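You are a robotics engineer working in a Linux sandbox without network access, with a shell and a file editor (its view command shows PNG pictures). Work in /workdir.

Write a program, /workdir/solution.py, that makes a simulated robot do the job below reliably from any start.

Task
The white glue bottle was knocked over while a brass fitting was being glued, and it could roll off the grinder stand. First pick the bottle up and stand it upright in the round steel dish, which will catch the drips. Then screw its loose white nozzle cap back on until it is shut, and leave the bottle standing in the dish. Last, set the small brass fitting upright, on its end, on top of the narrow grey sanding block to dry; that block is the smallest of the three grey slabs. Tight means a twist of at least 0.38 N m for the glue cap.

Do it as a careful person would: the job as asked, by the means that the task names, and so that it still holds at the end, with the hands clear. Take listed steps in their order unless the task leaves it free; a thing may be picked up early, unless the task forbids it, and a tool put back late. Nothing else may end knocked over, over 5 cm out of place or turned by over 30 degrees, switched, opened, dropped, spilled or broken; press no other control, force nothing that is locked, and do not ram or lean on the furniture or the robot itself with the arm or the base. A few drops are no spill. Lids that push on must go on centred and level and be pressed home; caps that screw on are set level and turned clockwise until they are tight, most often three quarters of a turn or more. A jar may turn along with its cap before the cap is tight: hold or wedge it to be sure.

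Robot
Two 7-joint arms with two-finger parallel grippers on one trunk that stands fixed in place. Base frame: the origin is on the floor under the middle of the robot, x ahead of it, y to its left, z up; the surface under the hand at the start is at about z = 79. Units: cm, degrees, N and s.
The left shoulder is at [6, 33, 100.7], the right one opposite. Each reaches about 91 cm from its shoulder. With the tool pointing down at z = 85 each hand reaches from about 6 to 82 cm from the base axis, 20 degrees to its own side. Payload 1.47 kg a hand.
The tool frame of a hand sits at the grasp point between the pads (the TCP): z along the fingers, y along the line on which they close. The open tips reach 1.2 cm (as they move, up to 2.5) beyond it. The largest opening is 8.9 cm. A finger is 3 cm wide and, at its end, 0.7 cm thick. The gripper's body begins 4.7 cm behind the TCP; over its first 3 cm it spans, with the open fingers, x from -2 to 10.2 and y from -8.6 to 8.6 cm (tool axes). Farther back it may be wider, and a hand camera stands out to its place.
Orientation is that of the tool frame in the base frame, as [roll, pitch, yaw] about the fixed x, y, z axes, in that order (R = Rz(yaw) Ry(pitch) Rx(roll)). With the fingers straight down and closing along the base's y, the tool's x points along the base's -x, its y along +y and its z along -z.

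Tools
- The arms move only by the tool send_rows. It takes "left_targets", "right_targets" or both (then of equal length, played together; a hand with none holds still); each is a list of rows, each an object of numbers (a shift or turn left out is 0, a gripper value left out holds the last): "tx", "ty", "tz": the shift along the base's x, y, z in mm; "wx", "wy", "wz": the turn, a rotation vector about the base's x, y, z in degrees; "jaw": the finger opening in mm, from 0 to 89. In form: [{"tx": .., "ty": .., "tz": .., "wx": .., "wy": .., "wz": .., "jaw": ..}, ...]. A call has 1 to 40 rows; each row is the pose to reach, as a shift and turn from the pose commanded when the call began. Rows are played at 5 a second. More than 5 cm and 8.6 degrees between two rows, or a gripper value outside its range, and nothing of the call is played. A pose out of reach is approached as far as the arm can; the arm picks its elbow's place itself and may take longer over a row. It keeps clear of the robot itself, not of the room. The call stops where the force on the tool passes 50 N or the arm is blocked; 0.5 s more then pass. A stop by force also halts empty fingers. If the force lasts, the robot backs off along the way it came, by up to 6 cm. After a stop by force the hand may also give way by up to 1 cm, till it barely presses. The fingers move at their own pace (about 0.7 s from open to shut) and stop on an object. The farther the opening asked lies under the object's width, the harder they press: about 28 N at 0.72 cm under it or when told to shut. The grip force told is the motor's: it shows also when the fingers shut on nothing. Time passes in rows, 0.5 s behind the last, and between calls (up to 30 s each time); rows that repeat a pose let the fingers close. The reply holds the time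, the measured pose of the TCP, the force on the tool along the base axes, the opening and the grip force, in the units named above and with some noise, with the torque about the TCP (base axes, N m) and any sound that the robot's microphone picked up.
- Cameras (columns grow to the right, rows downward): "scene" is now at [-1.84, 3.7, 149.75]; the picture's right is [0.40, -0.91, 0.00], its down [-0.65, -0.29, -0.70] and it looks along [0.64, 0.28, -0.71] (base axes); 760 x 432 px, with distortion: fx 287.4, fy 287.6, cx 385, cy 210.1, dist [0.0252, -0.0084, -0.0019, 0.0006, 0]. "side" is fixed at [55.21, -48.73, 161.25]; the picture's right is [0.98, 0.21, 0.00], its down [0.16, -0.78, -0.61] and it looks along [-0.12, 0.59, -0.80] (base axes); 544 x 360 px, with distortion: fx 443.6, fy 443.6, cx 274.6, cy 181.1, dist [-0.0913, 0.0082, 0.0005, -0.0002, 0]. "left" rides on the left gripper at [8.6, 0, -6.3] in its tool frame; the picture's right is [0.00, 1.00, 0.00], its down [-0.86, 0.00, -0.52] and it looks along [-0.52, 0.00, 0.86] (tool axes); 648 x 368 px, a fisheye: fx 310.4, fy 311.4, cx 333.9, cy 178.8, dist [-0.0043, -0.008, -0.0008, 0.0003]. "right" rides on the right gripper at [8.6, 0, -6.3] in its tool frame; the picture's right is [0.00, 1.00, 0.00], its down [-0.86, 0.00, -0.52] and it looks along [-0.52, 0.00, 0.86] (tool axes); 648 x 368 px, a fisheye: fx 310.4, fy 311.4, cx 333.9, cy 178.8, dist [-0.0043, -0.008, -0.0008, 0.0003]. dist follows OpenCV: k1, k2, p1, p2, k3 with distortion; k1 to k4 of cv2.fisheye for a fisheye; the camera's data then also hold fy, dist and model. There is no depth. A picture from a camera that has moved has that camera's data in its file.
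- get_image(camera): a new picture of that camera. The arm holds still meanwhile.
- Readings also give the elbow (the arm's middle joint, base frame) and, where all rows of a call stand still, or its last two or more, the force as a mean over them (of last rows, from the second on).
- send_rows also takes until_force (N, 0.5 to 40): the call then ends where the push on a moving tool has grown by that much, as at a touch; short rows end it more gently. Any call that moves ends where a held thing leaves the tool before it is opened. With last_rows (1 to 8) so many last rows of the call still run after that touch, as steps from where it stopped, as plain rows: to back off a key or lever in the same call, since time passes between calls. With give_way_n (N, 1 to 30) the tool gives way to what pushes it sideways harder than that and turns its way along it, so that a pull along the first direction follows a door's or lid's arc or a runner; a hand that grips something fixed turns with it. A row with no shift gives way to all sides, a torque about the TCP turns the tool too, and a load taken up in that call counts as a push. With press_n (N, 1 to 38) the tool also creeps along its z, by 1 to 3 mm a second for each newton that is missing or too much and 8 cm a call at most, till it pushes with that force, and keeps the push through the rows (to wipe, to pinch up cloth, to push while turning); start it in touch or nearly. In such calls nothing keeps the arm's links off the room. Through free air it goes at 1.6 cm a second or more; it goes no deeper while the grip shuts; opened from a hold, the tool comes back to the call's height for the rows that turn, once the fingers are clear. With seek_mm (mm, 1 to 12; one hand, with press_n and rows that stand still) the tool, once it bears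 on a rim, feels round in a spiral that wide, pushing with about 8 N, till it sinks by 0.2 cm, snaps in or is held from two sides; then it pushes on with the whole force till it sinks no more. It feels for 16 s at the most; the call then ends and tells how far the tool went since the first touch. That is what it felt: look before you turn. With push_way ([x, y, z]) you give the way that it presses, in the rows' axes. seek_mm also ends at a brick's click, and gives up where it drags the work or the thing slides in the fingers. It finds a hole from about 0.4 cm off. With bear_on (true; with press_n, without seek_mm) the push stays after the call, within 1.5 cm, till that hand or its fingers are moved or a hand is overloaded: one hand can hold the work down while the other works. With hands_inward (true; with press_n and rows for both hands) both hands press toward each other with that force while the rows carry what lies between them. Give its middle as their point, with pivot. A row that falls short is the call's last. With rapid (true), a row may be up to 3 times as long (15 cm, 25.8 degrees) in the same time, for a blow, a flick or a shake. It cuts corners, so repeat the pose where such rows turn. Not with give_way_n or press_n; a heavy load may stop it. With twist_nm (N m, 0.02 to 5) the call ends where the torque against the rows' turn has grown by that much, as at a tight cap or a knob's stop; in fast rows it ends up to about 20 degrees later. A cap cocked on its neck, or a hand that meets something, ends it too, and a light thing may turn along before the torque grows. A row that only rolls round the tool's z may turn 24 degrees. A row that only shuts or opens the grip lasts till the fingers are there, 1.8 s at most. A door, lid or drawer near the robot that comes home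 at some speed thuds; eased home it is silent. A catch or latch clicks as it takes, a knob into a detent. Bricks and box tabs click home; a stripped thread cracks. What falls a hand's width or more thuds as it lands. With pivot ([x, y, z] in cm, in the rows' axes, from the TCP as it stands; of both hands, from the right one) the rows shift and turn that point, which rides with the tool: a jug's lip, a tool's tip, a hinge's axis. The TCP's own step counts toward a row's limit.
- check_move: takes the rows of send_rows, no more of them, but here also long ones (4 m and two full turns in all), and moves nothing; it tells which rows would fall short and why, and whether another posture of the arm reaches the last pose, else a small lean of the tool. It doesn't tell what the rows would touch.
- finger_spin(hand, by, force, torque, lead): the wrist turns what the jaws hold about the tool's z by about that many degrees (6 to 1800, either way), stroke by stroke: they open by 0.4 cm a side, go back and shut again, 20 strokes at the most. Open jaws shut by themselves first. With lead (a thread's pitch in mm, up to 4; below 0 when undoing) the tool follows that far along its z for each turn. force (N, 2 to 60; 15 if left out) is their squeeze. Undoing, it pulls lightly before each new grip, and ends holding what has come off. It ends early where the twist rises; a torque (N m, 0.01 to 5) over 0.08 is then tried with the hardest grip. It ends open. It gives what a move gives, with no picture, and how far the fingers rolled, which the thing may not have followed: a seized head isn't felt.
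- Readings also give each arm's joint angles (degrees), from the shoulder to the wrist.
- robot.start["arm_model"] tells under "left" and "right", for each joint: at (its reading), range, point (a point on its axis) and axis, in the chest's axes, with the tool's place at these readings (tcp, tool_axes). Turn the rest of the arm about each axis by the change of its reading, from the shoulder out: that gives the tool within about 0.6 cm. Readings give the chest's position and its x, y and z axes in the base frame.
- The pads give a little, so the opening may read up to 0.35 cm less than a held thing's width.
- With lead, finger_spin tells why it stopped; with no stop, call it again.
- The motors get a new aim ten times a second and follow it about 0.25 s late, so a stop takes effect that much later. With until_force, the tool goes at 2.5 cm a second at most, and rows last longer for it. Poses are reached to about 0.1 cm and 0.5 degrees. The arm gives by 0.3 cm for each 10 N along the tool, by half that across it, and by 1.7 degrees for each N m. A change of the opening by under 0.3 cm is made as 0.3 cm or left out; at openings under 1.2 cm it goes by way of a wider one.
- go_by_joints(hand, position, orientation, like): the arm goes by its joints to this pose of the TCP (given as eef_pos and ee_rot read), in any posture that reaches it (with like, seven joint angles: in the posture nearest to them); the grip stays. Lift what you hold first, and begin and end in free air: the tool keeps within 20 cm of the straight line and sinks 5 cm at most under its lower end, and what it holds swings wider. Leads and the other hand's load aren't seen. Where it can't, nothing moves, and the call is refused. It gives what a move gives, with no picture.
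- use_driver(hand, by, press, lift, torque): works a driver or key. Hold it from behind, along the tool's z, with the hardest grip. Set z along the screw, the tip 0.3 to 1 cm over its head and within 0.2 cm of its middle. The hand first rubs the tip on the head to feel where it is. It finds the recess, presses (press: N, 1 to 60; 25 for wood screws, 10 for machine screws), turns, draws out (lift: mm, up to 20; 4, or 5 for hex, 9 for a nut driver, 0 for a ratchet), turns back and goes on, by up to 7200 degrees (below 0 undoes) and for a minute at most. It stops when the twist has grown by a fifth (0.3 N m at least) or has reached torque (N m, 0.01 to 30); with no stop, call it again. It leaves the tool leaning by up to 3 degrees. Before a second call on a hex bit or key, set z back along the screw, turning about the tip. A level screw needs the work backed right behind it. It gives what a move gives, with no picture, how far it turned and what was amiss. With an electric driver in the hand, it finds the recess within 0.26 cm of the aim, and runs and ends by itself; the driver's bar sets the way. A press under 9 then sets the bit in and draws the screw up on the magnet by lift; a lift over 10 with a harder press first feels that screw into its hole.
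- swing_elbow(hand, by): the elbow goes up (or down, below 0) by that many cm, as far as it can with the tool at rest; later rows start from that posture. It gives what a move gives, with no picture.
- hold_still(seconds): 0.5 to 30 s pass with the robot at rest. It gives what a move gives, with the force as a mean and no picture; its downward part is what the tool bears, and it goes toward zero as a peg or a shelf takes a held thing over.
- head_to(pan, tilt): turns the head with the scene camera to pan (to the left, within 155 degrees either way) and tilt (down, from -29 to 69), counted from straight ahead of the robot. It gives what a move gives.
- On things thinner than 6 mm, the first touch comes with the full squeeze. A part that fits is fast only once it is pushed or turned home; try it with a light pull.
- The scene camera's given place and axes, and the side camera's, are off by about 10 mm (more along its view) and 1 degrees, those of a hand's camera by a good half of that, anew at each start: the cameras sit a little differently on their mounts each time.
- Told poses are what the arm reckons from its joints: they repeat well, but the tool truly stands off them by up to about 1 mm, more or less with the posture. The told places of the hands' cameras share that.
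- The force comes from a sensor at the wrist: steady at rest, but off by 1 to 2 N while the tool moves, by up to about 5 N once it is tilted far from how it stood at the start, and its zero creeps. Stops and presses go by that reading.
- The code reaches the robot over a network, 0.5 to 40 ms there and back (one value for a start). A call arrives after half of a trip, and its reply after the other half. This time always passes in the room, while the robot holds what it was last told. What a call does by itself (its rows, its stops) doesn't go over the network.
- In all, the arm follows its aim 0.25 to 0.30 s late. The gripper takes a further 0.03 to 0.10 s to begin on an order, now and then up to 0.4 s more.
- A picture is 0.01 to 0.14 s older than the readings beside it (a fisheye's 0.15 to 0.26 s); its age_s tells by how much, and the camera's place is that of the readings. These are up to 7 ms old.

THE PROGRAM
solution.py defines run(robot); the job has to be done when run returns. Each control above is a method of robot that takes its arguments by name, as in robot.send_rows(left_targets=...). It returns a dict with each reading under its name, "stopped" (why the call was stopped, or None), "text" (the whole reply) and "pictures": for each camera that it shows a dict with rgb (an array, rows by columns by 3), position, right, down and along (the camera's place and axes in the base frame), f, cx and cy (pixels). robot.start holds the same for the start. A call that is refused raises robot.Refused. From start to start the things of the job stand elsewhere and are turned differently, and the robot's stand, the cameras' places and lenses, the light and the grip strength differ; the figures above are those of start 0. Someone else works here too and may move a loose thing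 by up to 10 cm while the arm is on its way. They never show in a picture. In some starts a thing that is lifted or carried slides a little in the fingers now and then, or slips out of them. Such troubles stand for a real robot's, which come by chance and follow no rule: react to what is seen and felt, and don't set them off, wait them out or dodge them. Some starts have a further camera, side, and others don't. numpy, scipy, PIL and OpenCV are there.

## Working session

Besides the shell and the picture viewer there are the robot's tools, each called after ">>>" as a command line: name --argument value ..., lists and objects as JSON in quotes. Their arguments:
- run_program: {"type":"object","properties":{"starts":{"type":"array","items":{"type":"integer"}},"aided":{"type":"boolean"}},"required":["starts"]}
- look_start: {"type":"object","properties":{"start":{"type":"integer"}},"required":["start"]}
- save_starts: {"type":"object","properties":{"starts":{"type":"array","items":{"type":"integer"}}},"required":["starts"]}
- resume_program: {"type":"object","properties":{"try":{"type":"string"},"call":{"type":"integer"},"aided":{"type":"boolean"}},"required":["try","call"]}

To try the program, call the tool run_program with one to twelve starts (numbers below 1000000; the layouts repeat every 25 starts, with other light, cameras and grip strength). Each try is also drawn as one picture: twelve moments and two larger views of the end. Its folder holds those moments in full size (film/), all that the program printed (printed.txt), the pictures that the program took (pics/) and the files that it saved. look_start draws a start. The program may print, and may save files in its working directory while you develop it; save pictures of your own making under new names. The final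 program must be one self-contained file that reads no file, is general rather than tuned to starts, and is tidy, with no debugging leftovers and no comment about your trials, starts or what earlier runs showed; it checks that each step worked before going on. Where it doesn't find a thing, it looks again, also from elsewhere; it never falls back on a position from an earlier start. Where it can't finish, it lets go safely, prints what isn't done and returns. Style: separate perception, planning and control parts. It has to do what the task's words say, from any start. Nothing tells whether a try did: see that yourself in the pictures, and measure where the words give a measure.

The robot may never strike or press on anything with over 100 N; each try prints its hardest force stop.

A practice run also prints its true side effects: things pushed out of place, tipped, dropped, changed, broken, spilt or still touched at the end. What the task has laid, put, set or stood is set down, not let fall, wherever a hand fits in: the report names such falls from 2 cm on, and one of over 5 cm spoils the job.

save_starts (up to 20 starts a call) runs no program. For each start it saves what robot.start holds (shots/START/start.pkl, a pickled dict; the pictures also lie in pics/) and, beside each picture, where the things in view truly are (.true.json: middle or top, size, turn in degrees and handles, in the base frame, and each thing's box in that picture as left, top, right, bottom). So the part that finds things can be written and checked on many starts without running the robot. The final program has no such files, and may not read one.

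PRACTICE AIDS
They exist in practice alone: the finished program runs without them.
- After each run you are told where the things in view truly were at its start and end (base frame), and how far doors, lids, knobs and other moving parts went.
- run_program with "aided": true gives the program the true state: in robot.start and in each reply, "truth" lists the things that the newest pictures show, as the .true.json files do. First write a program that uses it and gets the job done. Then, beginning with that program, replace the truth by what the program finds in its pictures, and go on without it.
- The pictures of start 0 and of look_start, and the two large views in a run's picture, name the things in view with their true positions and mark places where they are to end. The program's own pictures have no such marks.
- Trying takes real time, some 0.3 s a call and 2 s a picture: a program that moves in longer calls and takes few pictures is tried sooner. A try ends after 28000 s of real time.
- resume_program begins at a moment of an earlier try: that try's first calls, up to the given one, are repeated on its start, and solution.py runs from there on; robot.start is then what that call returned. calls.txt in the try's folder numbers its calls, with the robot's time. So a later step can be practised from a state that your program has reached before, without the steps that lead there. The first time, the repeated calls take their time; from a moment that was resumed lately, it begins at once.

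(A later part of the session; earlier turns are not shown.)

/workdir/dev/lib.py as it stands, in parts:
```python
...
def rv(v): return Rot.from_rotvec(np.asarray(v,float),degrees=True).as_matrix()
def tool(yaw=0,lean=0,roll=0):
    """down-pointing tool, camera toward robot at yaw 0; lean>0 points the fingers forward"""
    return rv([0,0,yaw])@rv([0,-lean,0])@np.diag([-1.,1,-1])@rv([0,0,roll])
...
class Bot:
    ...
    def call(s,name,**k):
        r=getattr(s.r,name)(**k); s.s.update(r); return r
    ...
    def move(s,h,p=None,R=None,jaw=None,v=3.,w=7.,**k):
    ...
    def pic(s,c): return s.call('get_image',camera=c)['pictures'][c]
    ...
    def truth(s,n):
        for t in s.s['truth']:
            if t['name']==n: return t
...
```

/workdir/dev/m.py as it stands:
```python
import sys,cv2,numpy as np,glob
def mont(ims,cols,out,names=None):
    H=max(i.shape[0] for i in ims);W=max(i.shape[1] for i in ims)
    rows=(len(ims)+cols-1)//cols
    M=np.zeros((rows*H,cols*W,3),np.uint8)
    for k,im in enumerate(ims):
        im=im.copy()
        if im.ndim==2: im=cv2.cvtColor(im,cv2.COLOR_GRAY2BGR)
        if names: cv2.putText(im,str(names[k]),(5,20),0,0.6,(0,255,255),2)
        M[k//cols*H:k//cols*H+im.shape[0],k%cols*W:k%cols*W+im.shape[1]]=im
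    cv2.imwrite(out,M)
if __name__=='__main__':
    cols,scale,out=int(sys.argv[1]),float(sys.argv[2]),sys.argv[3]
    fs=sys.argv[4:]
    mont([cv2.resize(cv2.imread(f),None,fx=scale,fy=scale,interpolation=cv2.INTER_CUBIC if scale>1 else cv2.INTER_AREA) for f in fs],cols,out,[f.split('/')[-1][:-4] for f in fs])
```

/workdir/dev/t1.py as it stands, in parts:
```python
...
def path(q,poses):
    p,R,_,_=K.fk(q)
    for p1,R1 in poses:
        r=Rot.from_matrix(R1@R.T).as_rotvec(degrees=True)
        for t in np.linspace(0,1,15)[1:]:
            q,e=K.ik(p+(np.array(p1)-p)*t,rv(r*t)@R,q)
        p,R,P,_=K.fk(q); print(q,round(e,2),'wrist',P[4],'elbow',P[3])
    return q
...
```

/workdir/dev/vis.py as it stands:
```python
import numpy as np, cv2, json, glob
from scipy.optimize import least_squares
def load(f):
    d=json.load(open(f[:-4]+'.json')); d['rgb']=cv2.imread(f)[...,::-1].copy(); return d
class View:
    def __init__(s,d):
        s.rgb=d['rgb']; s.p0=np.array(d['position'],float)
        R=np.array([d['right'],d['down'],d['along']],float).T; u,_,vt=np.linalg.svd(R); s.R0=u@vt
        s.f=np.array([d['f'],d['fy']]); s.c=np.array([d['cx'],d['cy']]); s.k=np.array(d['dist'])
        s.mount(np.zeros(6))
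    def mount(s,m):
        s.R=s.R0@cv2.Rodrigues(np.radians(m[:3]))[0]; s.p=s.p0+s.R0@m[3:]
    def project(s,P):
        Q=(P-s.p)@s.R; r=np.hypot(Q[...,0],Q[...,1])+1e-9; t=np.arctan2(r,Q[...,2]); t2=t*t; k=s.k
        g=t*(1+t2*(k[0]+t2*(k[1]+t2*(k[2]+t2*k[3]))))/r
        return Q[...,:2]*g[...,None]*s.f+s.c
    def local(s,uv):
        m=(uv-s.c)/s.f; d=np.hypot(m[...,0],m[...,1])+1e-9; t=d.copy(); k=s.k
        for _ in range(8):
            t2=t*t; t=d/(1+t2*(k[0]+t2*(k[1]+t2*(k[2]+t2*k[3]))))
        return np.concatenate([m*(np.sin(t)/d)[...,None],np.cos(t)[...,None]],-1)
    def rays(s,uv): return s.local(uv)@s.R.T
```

View /tmp/a.png

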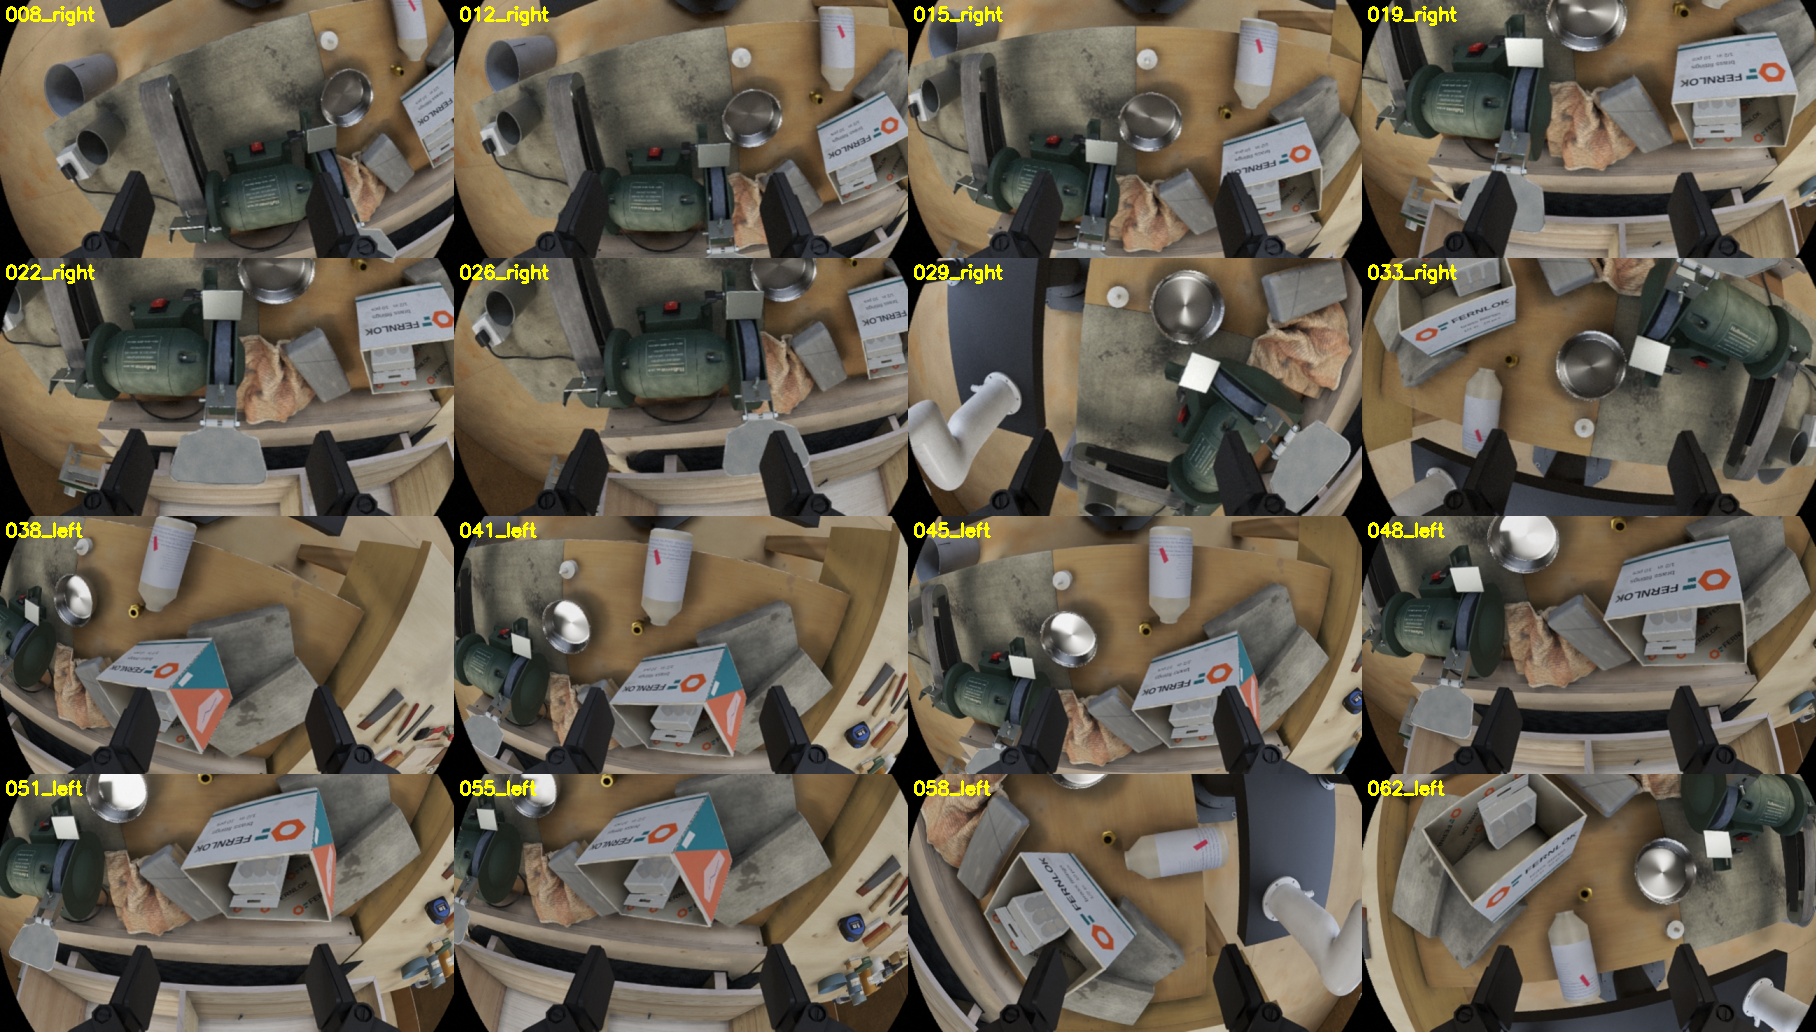

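```bash
cd /workdir; cat > dev/t4.py <<'E'
import sys,time,pickle; sys.path.insert(0,'dev')
from vis import *
from scipy.spatial import cKDTree
S=pickle.load(open(sys.argv[1]+'/survey.pkl','rb')); x=pickle.load(open(sys.argv[1]+'/mount.pkl','rb'))
V=[View(s[1]) for s in S]
for v,s in zip(V,S): c=int(s[0]=='left'); v.mount(x[6*c:6*c+6])
def prep(v):
    g=cv2.GaussianBlur(v.rgb.astype(np.float32),(0,0),0.7)
    h,w=g.shape[:2]; uv=np.dstack(np.meshgrid(np.arange(w),np.arange(h))).astype(float)
    v.ray=v.rays(uv).astype(np.float32)
    m=np.ones((h,w),np.uint8); m[np.hypot(*(uv-v.c).transpose(2,0,1))>315]=0
    cv2.fillPoly(m,[np.array(p) for p in ([(175,228),(215,228),(232,290),(215,368),(80,368),(110,320)],[(495,228),(455,228),(438,290),(455,368),(600,368),(560,320)])],0)
    v.ok=m; v.g=np.log(g.mean(2)+20)
for v in V: prep(v)
def sweep(ref,srcs,step=2):
    ray=ref.ray[::step,::step]; a=ref.g[::step,::step]; box=lambda i:cv2.blur(i,(5,5))
    ma=box(a); va=box(a*a)-ma*ma
    inv=np.arange(1/85,1/14,0.0005); best=np.full(a.shape,-1,np.float32); vol=[]
    for q in inv:
        P=ref.p.astype(np.float32)+ray/np.float32(q); sc=[]
        for s in srcs:
            uv=s.project(P).astype(np.float32)
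            b=cv2.remap(s.g,uv,None,cv2.INTER_LINEAR); ok=box(cv2.remap(s.ok,uv,None,cv2.INTER_NEAREST).astype(np.float32))>0.99
            mb=box(b); n=(box(a*b)-ma*mb)/np.sqrt((va+1e-4)*(box(b*b)-mb*mb+1e-4)); sc.append(np.where(ok,n,0))
        sc=np.sort(sc,0); vol.append(np.where(P[...,2]>77,sc[-2:].mean(0),0))
    vol=np.array(vol); k=vol.argmax(0); best=vol.max(0)
    far=np.abs(np.arange(len(inv))[:,None,None]-k)>4; second=np.where(far,vol,0).max(0)
    good=(best>0.7)&(best-second>0.08)&(cv2.erode(ref.ok,np.ones((9,9)))[::step,::step]>0)
    P=ref.p+ray/inv[k][...,None]
    return P[good],ref.rgb[::step,::step][good]
t=time.time(); out=[]
for i,v in enumerate(V):
    o=sorted([s for s in V if s is not v],key=lambda s:np.linalg.norm(s.p-v.p)+15*np.linalg.norm(s.R[:,2]-v.R[:,2])+(100 if np.linalg.norm(s.p-v.p)<4 else 0))[:4]
    out.append(sweep(v,o))
print(time.time()-t,[len(o[0]) for o in out])
T=[cKDTree(o[0]) for o in out]; P=[];C=[]
for i,(p,c) in enumerate(out):
    n=sum((T[j].query(p,distance_upper_bound=0.5)[0]<0.5).astype(int) for j in range(len(T)) if j!=i)
    P.append(p[n>=2]);C.append(c[n>=2])
P=np.concatenate(P);C=np.concatenate(C); pickle.dump((P,C),open(sys.argv[1]+'/cloud.pkl','wb'))
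def hm(P,out,res=0.5):
    H=np.zeros((int(80/res),int(120/res)),np.float32)
    i=((100-P[:,0])/res).astype(int);j=((55-P[:,1])/res).astype(int);k=(i>=0)&(j>=0)&(i<H.shape[0])&(j<H.shape[1])
    np.maximum.at(H,(i[k],j[k]),P[k,2])
    im=cv2.applyColorMap(np.clip((H-78)*7,0,255).astype(np.uint8),cv2.COLORMAP_TURBO); im[H==0]=0
    cv2.imwrite(out,cv2.resize(im,None,fx=5,fy=5,interpolation=0))
hm(P,'/tmp/a.png')
E
python3 dev/t4.py runs/009_start9
```

```text
44.74877071380615 [19494, 19875, 20341, 18837, 17562, 17411, 17000, 18731, 19143, 18791, 20815, 19870, 19238, 19246, 13684, 18652]
```

View /tmp/a.png

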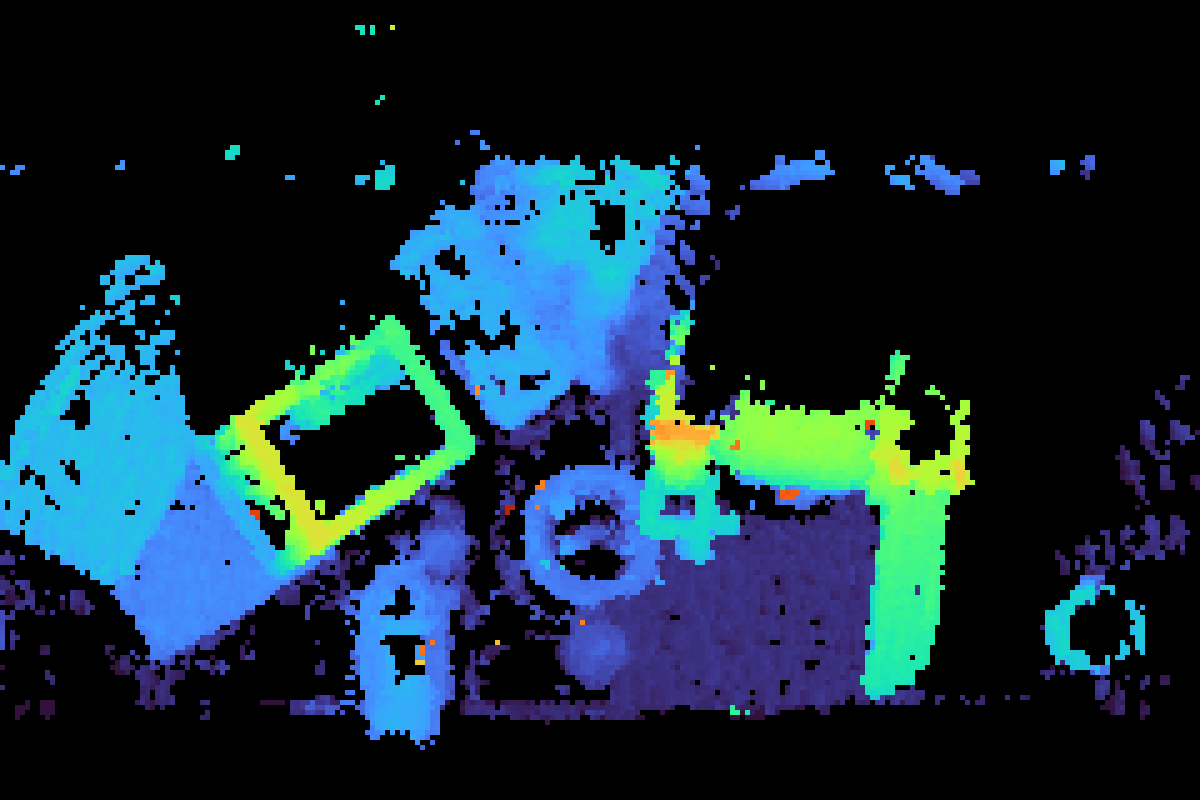

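```bash
cd /workdir; cat > dev/t5.py <<'E'
import sys,time,pickle; sys.path.insert(0,'dev')
from vis import *
from scipy import ndimage as ndi
S=pickle.load(open(sys.argv[1]+'/survey.pkl','rb')); x=pickle.load(open(sys.argv[1]+'/mount.pkl','rb'))
V=[View(s[1]) for s in S]
for v,s in zip(V,S): c=int(s[0]=='left'); v.mount(x[6*c:6*c+6])
def prep(v):
    h,w=v.rgb.shape[:2]; uv=np.dstack(np.meshgrid(np.arange(w),np.arange(h))).astype(float)
    v.ray=v.rays(uv).astype(np.float32)
    m=np.ones((h,w),np.uint8); m[np.hypot(*(uv-v.c).transpose(2,0,1))>315]=0
    cv2.fillPoly(m,[np.array(p) for p in ([(175,228),(215,228),(232,290),(215,368),(80,368),(110,320)],[(495,228),(455,228),(438,290),(455,368),(600,368),(560,320)])],0)
    v.ok=m; v.g=(255*(cv2.GaussianBlur(v.rgb,(0,0),0.6)/255.)**0.7).astype(np.uint8)
for v in V: prep(v)
def depth(a,b,f=300,N=176):
    base=np.linalg.norm(b.p-a.p); e=(b.p-a.p)/base; y=np.cross(a.R[:,2],e); y/=np.linalg.norm(y); z=np.cross(e,y)
    A=np.array([e,y,z]); L=a.ray@A.T.astype(np.float32)
    al=np.arcsin(np.clip(L[...,0],-1,1)); be=np.arctan2(L[...,1],L[...,2])
    a0=al.min()-N/f; b0=be.min()
    ga,gb=np.meshgrid(np.arange(a0,al.max(),1/f),np.arange(b0,be.max(),1/f))
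    D=np.dstack([np.sin(ga),np.cos(ga)*np.sin(gb),np.cos(ga)*np.cos(gb)])@A
    ims=[];oks=[]
    for v in(a,b):
        uv=v.project(v.p+D).astype(np.float32); ims.append(cv2.remap(v.g,uv,None,cv2.INTER_LINEAR)); oks.append(cv2.remap(v.ok,uv,None,cv2.INTER_NEAREST))
    sg=cv2.StereoSGBM_create(0,N,3,P1=150,P2=1200,disp12MaxDiff=1,uniquenessRatio=10,speckleWindowSize=120,speckleRange=2,preFilterCap=31,mode=cv2.STEREO_SGBM_MODE_HH)
    d=sg.compute(*ims).astype(np.float32)/16
    col=np.clip(np.arange(d.shape[1])-d,0,None).astype(int)
    d[(oks[0]==0)|(np.take_along_axis(oks[1],np.minimum(col,d.shape[1]-1),1)==0)]=-1
    d=cv2.remap(d,((al-a0)*f).astype(np.float32),((be-b0)*f).astype(np.float32),cv2.INTER_NEAREST)/f
    return np.where(d>0.01,base*np.cos(al-d)/np.sin(np.maximum(d,0.01)),np.nan)
t=time.time(); maps=[]
for i,v in enumerate(V):
    o=sorted([s for s in V if s is not v],key=lambda s:np.linalg.norm(s.p-v.p)+15*np.linalg.norm(s.R[:,2]-v.R[:,2])+(100 if np.linalg.norm(s.p-v.p)<3 else 0))[:2]
    for s in o: maps.append((v,depth(v,s)))
print(time.time()-t)
P=[]
for v,r in maps:
    p=(v.p+v.ray*r[...,None])[::2,::2].reshape(-1,3); p=p[(p[:,2]>78)&(p[:,0]>22)&(p[:,0]<100)&(np.abs(p[:,1])<60)]; P.append(p)
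P=np.concatenate(P); _,k,n=np.unique((P/0.4).astype(int)@[1,1000,1000000],return_index=True,return_counts=True); P=P[k]; print(len(P))
sup=np.zeros(len(P));con=np.zeros(len(P))
for v,r in maps:
    uv=np.round(v.project(P)).astype(int); ins=(uv>=0).all(1)&(uv<r.shape[::-1]).all(1); uv[~ins]=0
    dd=np.where(ins,r[uv[:,1],uv[:,0]],np.nan)-np.linalg.norm(P-v.p,axis=1)
    sup+=np.abs(dd)<0.6; con+=dd>1.5
good=(sup>=3)&(sup>con)
P=P[good]; print(time.time()-t,len(P)); pickle.dump(P,open(sys.argv[1]+'/cloud.pkl','wb'))
def hm(P,out,res=0.5):
    H=np.zeros((int(80/res),int(120/res)),np.float32)
    i=((100-P[:,0])/res).astype(int);j=((55-P[:,1])/res).astype(int);k=(i>=0)&(j>=0)&(i<H.shape[0])&(j<H.shape[1])
    np.maximum.at(H,(i[k],j[k]),P[k,2])
    im=cv2.applyColorMap(np.clip((H-78)*7,0,255).astype(np.uint8),cv2.COLORMAP_TURBO); im[H==0]=0
    return cv2.resize(im,None,fx=4,fy=4,interpolation=0)
from m import mont
ims=[]
for v,r in [maps[k] for k in (6,8,10)]:
    z=v.p[2]+v.ray[...,2]*r; im=cv2.applyColorMap(np.clip((np.nan_to_num(z)-78)*7,0,255).astype(np.uint8),cv2.COLORMAP_TURBO); im[np.isnan(z)]=0; ims.append(cv2.resize(im,(376,213)))
cv2.imwrite('/tmp/a.png',np.hstack([hm(P,0)[:639],np.vstack(ims)]))
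E
python3 dev/t5.py runs/009_start9
```

```text
34.909849882125854
243826
36.35699653625488 109352
```

View /tmp/a.png

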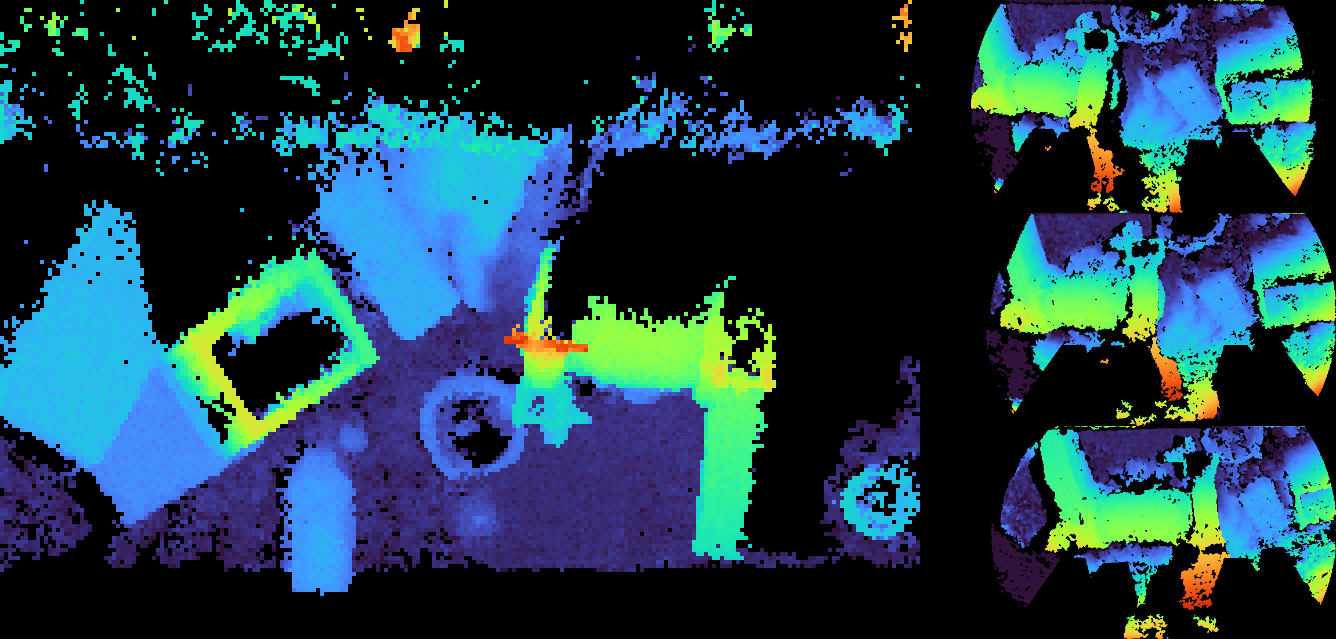

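```bash
cd /workdir
cat > dev/t6.py <<'E'
import sys,pickle; sys.path.insert(0,'dev')
from vis import *
from m import mont
ims=[];st=[]
for i in range(40):
    s=pickle.load(open(f'shots/{i}/start.pkl','rb')); th={t['name']:t for t in json.load(open(f'shots/{i}/pics/000_right.true.json'))['things']}
    for h in ('right','left'):
        v=View(s['pictures'][h])
        if 'brass fitting' not in th: continue
        c=np.array(th['brass fitting']['centre']); 
        gx,gy=np.meshgrid(np.arange(-14,8,0.1),np.arange(-19,9,0.1),indexing='ij')
        uv=v.project(c+np.dstack([gx,gy,0*gx])).astype(np.float32); o=cv2.remap(v.rgb,uv,None,1)
        w=np.median(o[80:120,80:130].reshape(-1,3),0); st.append((i,h,w))
        if (i,h) in [(0,'right'),(19,'right'),(8,'right'),(3,'left'),(5,'right'),(12,'right'),(24,'right'),(31,'right')]:
            f=np.log(cv2.GaussianBlur(o,(0,0),1).astype(float)+8)
            g=lambda a:np.clip(a,0,255).astype(np.uint8)
            ims.append([o[...,::-1],g((f[...,2]-3.3)*110),g((2*f[...,1]-f[...,2]-f[...,0])*200+60)])
W=np.array([w for _,_,w in st if w.min()>5]); print(W.min(0),np.median(W,0),W.max(0)); r=np.log(W[:,[0,2]]/W[:,[1]]); print(r.min(0),r.mean(0),r.max(0))
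mont([x for k in range(3) for x in [im[k] for im in ims[:6]]],6,'/tmp/a.png')
E
python3 dev/t6.py; python3 dev/m.py 2 0.8 /tmp/b.png runs/003_start0/pics/01{1,5}_right.png
```

```text
[75. 66. 46.] [130. 106.  72.] [206. 179. 131.]
[ 0.07836907 -0.47000363] [ 0.17822054 -0.37313517] [ 0.29698447 -0.24512246]
```

View /tmp/a.png

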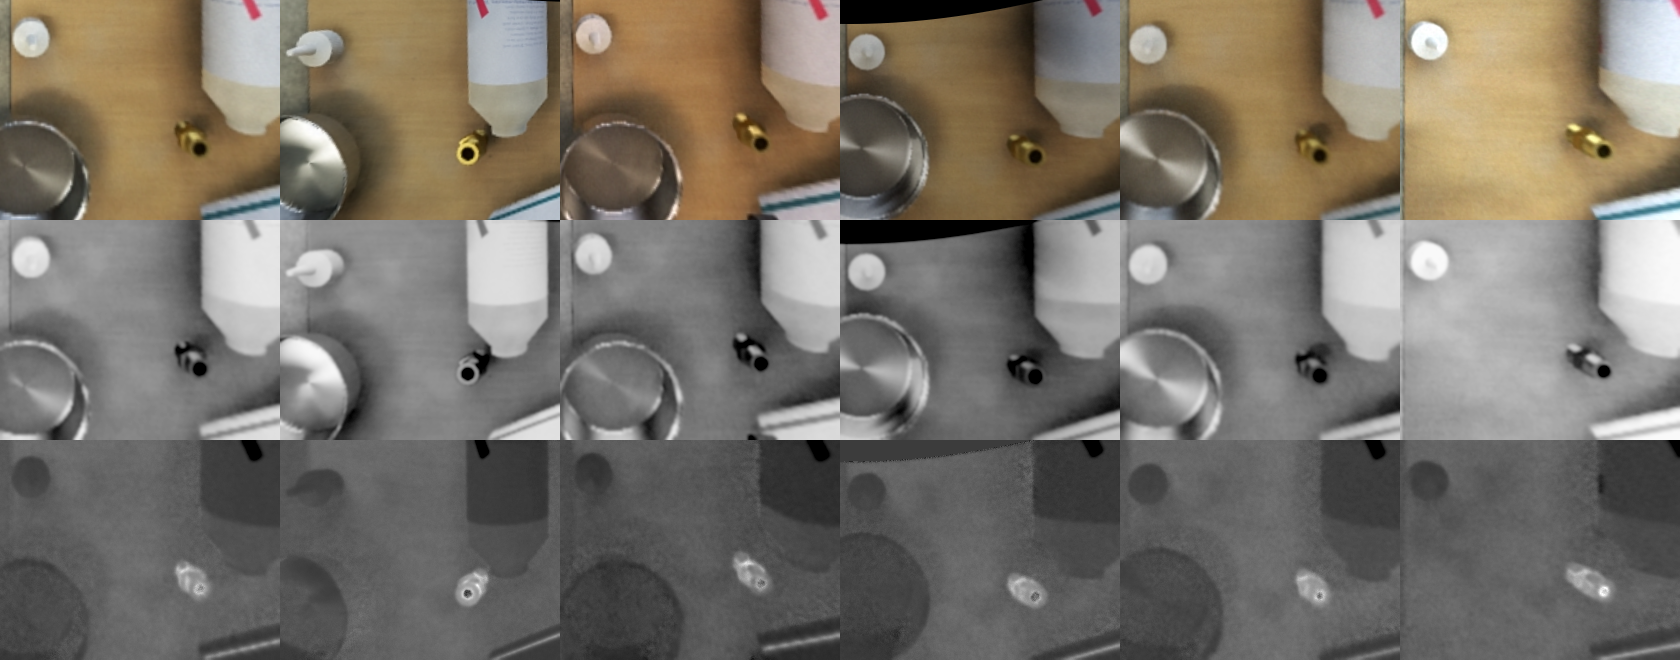

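View /tmp/b.png

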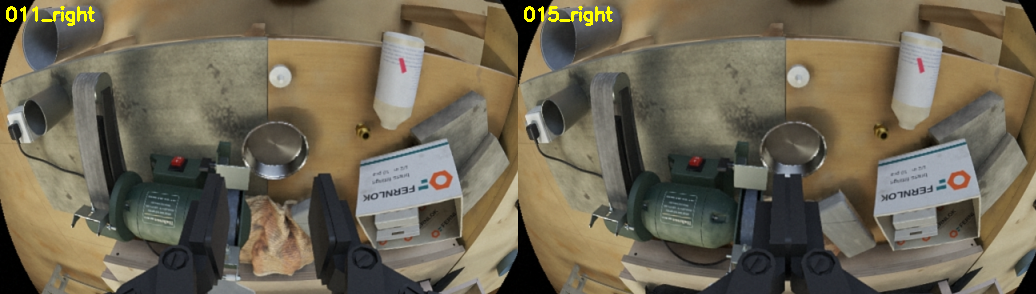

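```bash
cd /workdir; cat > solution.py <<'E'
import sys; sys.path.insert(0,'/workdir/dev')
from lib import *
def run(robot):
    b=Bot(robot)
    def st(tag):
        r=b.call('hold_still',seconds=0.5)
        print(tag,r['right_eef_pos'],r['right_mean force'],r['right_moment'][2],r['right_width'],end=' | ')
    def tr():
        b.pic('side'); t=b.truth('glue cap'); print(t['centre'],t['yaw'],t['tilt'])
    st('start'); print()
    for d,tilt in ((0.7,0),(0.5,0),(0.35,0),(0.2,0),(0,10),(0,5)):
        print('---',d,tilt)
        R=rv([0,tilt,0])@tool(0); foot=np.array([53+d,-10.7,98.2]); p=foot-2.75*R[:,2]
        b.move('right',p,R); b.move('right',p-[0,0,2],v=0.1,until_force=6); st('down'); tr()
        piv=(2.75*R[:,2]).tolist(); ax=-R[:,2]
        r=b.call('send_rows',right_targets=[dict(zip(('wx','wy','wz'),(-ax*8*(i+1)).tolist())) for i in range(10)],press_n=5,twist_nm=0.25); st('turn '+str(r['stopped'])); tr()
        r=b.call('send_rows',right_targets=[{'tz':1.*(i+1)} for i in range(6)]); st('pull'); tr()
        b.call('send_rows',right_targets=[{'tz':-1.*(i+1)} for i in range(4)])
        b.call('send_rows',right_targets=[dict(zip(('wx','wy','wz'),(ax*8*(i+1)).tolist())) for i in range(11)])
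        r=b.call('send_rows',right_targets=[{'tz':2.*(i+1)} for i in range(8)],until_force=12); st('off'); tr()
E
```

```text
(no output)
```

>>> resume_program --try "006_start0" --call 54 --aided true

```text
start 0: the program ran to its end; ended at 179 s after 91 calls; force stops 0; side effects: glue bottle is still touched; glue bottle/cap is still touched; picture: runs/010_start0/film.png
truly, at the start (base frame, cm): wood glue bottle middle [39.3, 10.1, 82.6], turned -90.0 degrees; steel parts dish middle [52.9, -10.7, 81.1], turned -174.0 degrees; brass fitting middle [50.0, 6.0, 80.6], turned -90.0 degrees; grey sanding block middle [73.2, 1.6, 84.0], turned -145.0 degrees; fittings box middle [60.2, 16.6, 89.0], turned -57.0 degrees; eye shield middle [62.0, -18.4, 106.1], turned to 0.0 degrees (shut 100.0, open 0.0); tool rest middle [53.6, -18.5, 88.0], slid to 0.0 (shut 0.0, open 2.2); clear fittings pack middle [66.1, 16.1, 86.8], turned -57.0 degrees; concrete paver middle [57.4, 33.7, 81.5], turned -57.0 degrees; tool rest clamp knob middle [52.7, -22.1, 87.1], turned to 180.0 degrees (shut 0.0, open 180.0); glue cap middle [40.0, -10.0, 81.1], turned -90.0 degrees; grey lapping stone middle [63.5, 37.7, 85.5], turned -31.0 degrees; grinding wheel middle [64.2, -18.7, 89.7], turned to 0.0 degrees (shut 0.0, open 360.0); belt roller middle [37.9, -40.3, 87.9], turned to 0.0 degrees (shut 0.0, open 360.0); grinder switch middle [55.7, -29.5, 82.1], turned to -14.0 degrees (shut -14.0, open 14.0); wide pine packer middle [73.2, 1.8, 80.5], turned -145.0 degrees
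truly, at the end (base frame, cm): wood glue bottle middle [53.0, -10.7, 88.7], turned 169.0 degrees; steel parts dish middle [52.9, -10.7, 81.1], turned -174.0 degrees; brass fitting middle [50.0, 6.0, 80.6], turned -90.0 degrees; grey sanding block middle [73.2, 1.6, 84.0], turned -145.0 degrees; glue cap middle [53.0, -10.8, 100.8], turned -83.0 degrees; tool rest middle [53.6, -18.5, 88.0], slid to 0.0 (shut 0.0, open 2.2); tool rest clamp knob middle [52.7, -22.1, 87.1], turned to 180.0 degrees (shut 0.0, open 180.0); eye shield middle [62.0, -18.4, 106.1], turned to 0.0 degrees (shut 100.0, open 0.0); grinding wheel middle [64.2, -18.7, 89.7], turned to 0.0 degrees (shut 0.0, open 360.0); grinder switch middle [55.7, -29.5, 82.1], turned to -14.0 degrees (shut -14.0, open 14.0); orange rag middle [77.4, -10.2, 83.1], its own corners [[68.6, -5.3, 79.5], [67.3, -14.6, 79.2], [88.5, -18.3, 80.3], [87.2, 2.5, 81.0]], 49% lying open; wide pine packer middle [73.2, 1.8, 80.5], turned -145.0 degrees; fittings box middle [60.2, 16.6, 89.0], turned -57.0 degrees; clear fittings pack middle [66.1, 16.1, 86.8], turned -57.0 degrees; belt roller middle [37.9, -40.3, 87.9], turned to 0.0 degrees (shut 0.0, open 360.0); grinder cord middle [73.8, -48.3, 81.2]
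truly, parts that move: eye shield turns from 100 (shut) to 0 (open) degrees: 0 at the start, 0 to 0 on the way, 0 at the end; tool rest slides from 0 (shut) to 22 (open) mm: 0 at the start, 0 to 0 on the way, 0 at the end; tool rest clamp knob turns from 0 (shut) to 180 (open) degrees: 180 at the start, 180 to 180 on the way, 180 at the end; grinding wheel turns from 0 (shut) to 360 (open) degrees: 0 at the start, 0 to 0 on the way, 0 at the end; belt roller turns from 0 (shut) to 360 (open) degrees: 0 at the start, 0 to 0 on the way, 0 at the end; grinder switch turns from -14 (shut) to 14 (open) degrees: -14 at the start, -14 to -14 on the way, -14 at the end
.58, -10.76, 99.76] [-0.04, 0.51, 0.52] 0.01 3.59 | [53.6, -10.8, 99.1] -90.0 1
turn None [53.61, -10.75, 99.71] [-0.15, -0.35, 6.21] 0.01 3.59 | [53.6, -10.8, 99.1] -170.0 0
pull [53.5, -10.71, 99.94] [0.02, 0.3, 0.01] 0.0 3.59 | [53.5, -10.8, 99.3] -170.0 0
off [53.51, -10.76, 101.14] [-0.05, 0.2, -0.16] 0.0 3.59 | [53.5, -10.9, 100.5] -82.0 0
--- 0.35 0
STOP stopped in row 18 (right hand): the force on the tool changed by as much as was asked; the commanded pose now lies on the row's line, as far along as the tool got
down [53.31, -10.7, 99.75] [-0.1, 0.04, 0.57] 0.0 3.59 | [53.3, -10.8, 99.1] -90.0 0
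turn None [53.41, -10.67, 99.72] [-0.36, 0.06, 4.49] 0.0 3.59 | [53.4, -10.7, 99.1] -170.0 0
pull [53.39, -10.71, 99.96] [-0.08, 0.19, 0.11] 0.0 3.59 | [53.4, -10.8, 99.3] -170.0 0
off [53.3, -10.72, 101.17] [-0.03, 0.23, 0.07] 0.0 3.59 | [53.3, -10.8, 100.5] -82.0 0
--- 0.2 0
STOP stopped in row 14 (right hand): the force on the tool changed by as much as was asked; the commanded pose now lies on the row's line, as far along as the tool got
down [53.19, -10.66, 100.15] [-1.45, 1.4, 0.45] 0.01 3.59 | [53.2, -10.8, 99.5] -90.0 1
turn None [53.16, -10.66, 100.07] [-3.22, 0.19, 5.32] 0.04 3.59 | [53.2, -10.7, 99.4] -170.0 0
pull [53.2, -10.68, 100.11] [-1.47, 1.03, -6.61] 0.01 3.59 | [53.2, -10.8, 99.4] -170.0 0
off [53.21, -10.74, 101.58] [-0.05, 0.13, -0.01] 0.0 3.59 | [53.2, -10.8, 100.9] -82.0 0
--- 0 10
STOP stopped in row 11 (right hand): the force on the tool changed by as much as was asked; the commanded pose now lies on the row's line, as far along as the tool got
down [53.53, -10.65, 100.33] [0.03, 0.06, 0.22] 0.0 3.59 | [53.4, -10.7, 99.7] -90.0 10
turn None [53.45, -10.48, 100.31] [-0.44, 1.02, 6.03] 0.01 3.59 | [53.4, -10.5, 99.7] -170.0 10
pull [53.4, -10.65, 100.42] [-0.03, -0.18, -0.27] -0.01 3.59 | [53.3, -10.6, 99.8] -170.0 10
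off [53.41, -10.63, 101.68] [-0.17, 0.19, -0.16] 0.0 3.59 | [53.2, -10.7, 101.0] -83.0 7
--- 0 5
STOP stopped in row 14 (right hand): the force on the tool changed by as much as was asked; the commanded pose now lies on the row's line, as far along as the tool got
down [53.22, -10.65, 100.15] [-0.15, 0.94, 0.51] 0.01 3.59 | [53.1, -10.7, 99.5] -90.0 0
turn None [53.33, -10.65, 100.01] [-0.75, 0.65, 4.48] 0.04 3.63 | [53.2, -10.7, 99.4] -170.0 1
pull [53.24, -10.64, 100.05] [1.62, 0.05, -5.34] 0.02 3.63 | [53.1, -10.7, 99.4] -171.0 1
off [53.2, -10.67, 101.4] [-0.01, 0.39, 0.13] 0.01 3.59 | [53.0, -10.8, 100.8] -83.0 2
```

```bash
cd /workdir; head -16 runs/010_start0/printed.txt | cut -c1-200
```

```text
start [53.01, -10.68, 101.06] [-0.07, 0.18, -0.03] 0.0 3.59 | 
--- 0.7 0
STOP stopped in row 19 (right hand): the force on the tool changed by as much as was asked; the commanded pose now lies on the row's line, as far along as the tool got
down [53.66, -10.73, 99.76] [0.17, 0.08, 0.48] 0.0 3.59 | [53.7, -10.8, 99.1] -90.0 1
turn None [53.76, -10.69, 99.73] [0.4, 0.29, 4.97] 0.0 3.59 | [53.8, -10.8, 99.1] -170.0 1
pull [53.69, -10.7, 100.0] [0.17, 0.22, 0.07] 0.0 3.59 | [53.7, -10.8, 99.3] -170.0 1
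off [53.64, -10.65, 101.16] [0.14, 0.31, -0.03] 0.0 3.59 | [53.6, -10.7, 100.5] -82.0 0
--- 0.5 0
STOP stopped in row 19 (right hand): the force on the tool changed by as much as was asked; the commanded pose now lies on the row's line, as far along as the tool got
down [53.58, -10.76, 99.76] [-0.04, 0.51, 0.52] 0.01 3.59 | [53.6, -10.8, 99.1] -90.0 1
turn None [53.61, -10.75, 99.71] [-0.15, -0.35, 6.21] 0.01 3.59 | [53.6, -10.8, 99.1] -170.0 0
pull [53.5, -10.71, 99.94] [0.02, 0.3, 0.01] 0.0 3.59 | [53.5, -10.8, 99.3] -170.0 0
off [53.51, -10.76, 101.14] [-0.05, 0.2, -0.16] 0.0 3.59 | [53.5, -10.9, 100.5] -82.0 0
--- 0.35 0
STOP stopped in row 18 (right hand): the force on the tool changed by as much as was asked; the commanded pose now lies on the row's line, as far along as the tool got
down [53.31, -10.7, 99.75] [-0.1, 0.04, 0.57] 0.0 3.59 | [53.3, -10.8, 99.1] -90.0 0
```

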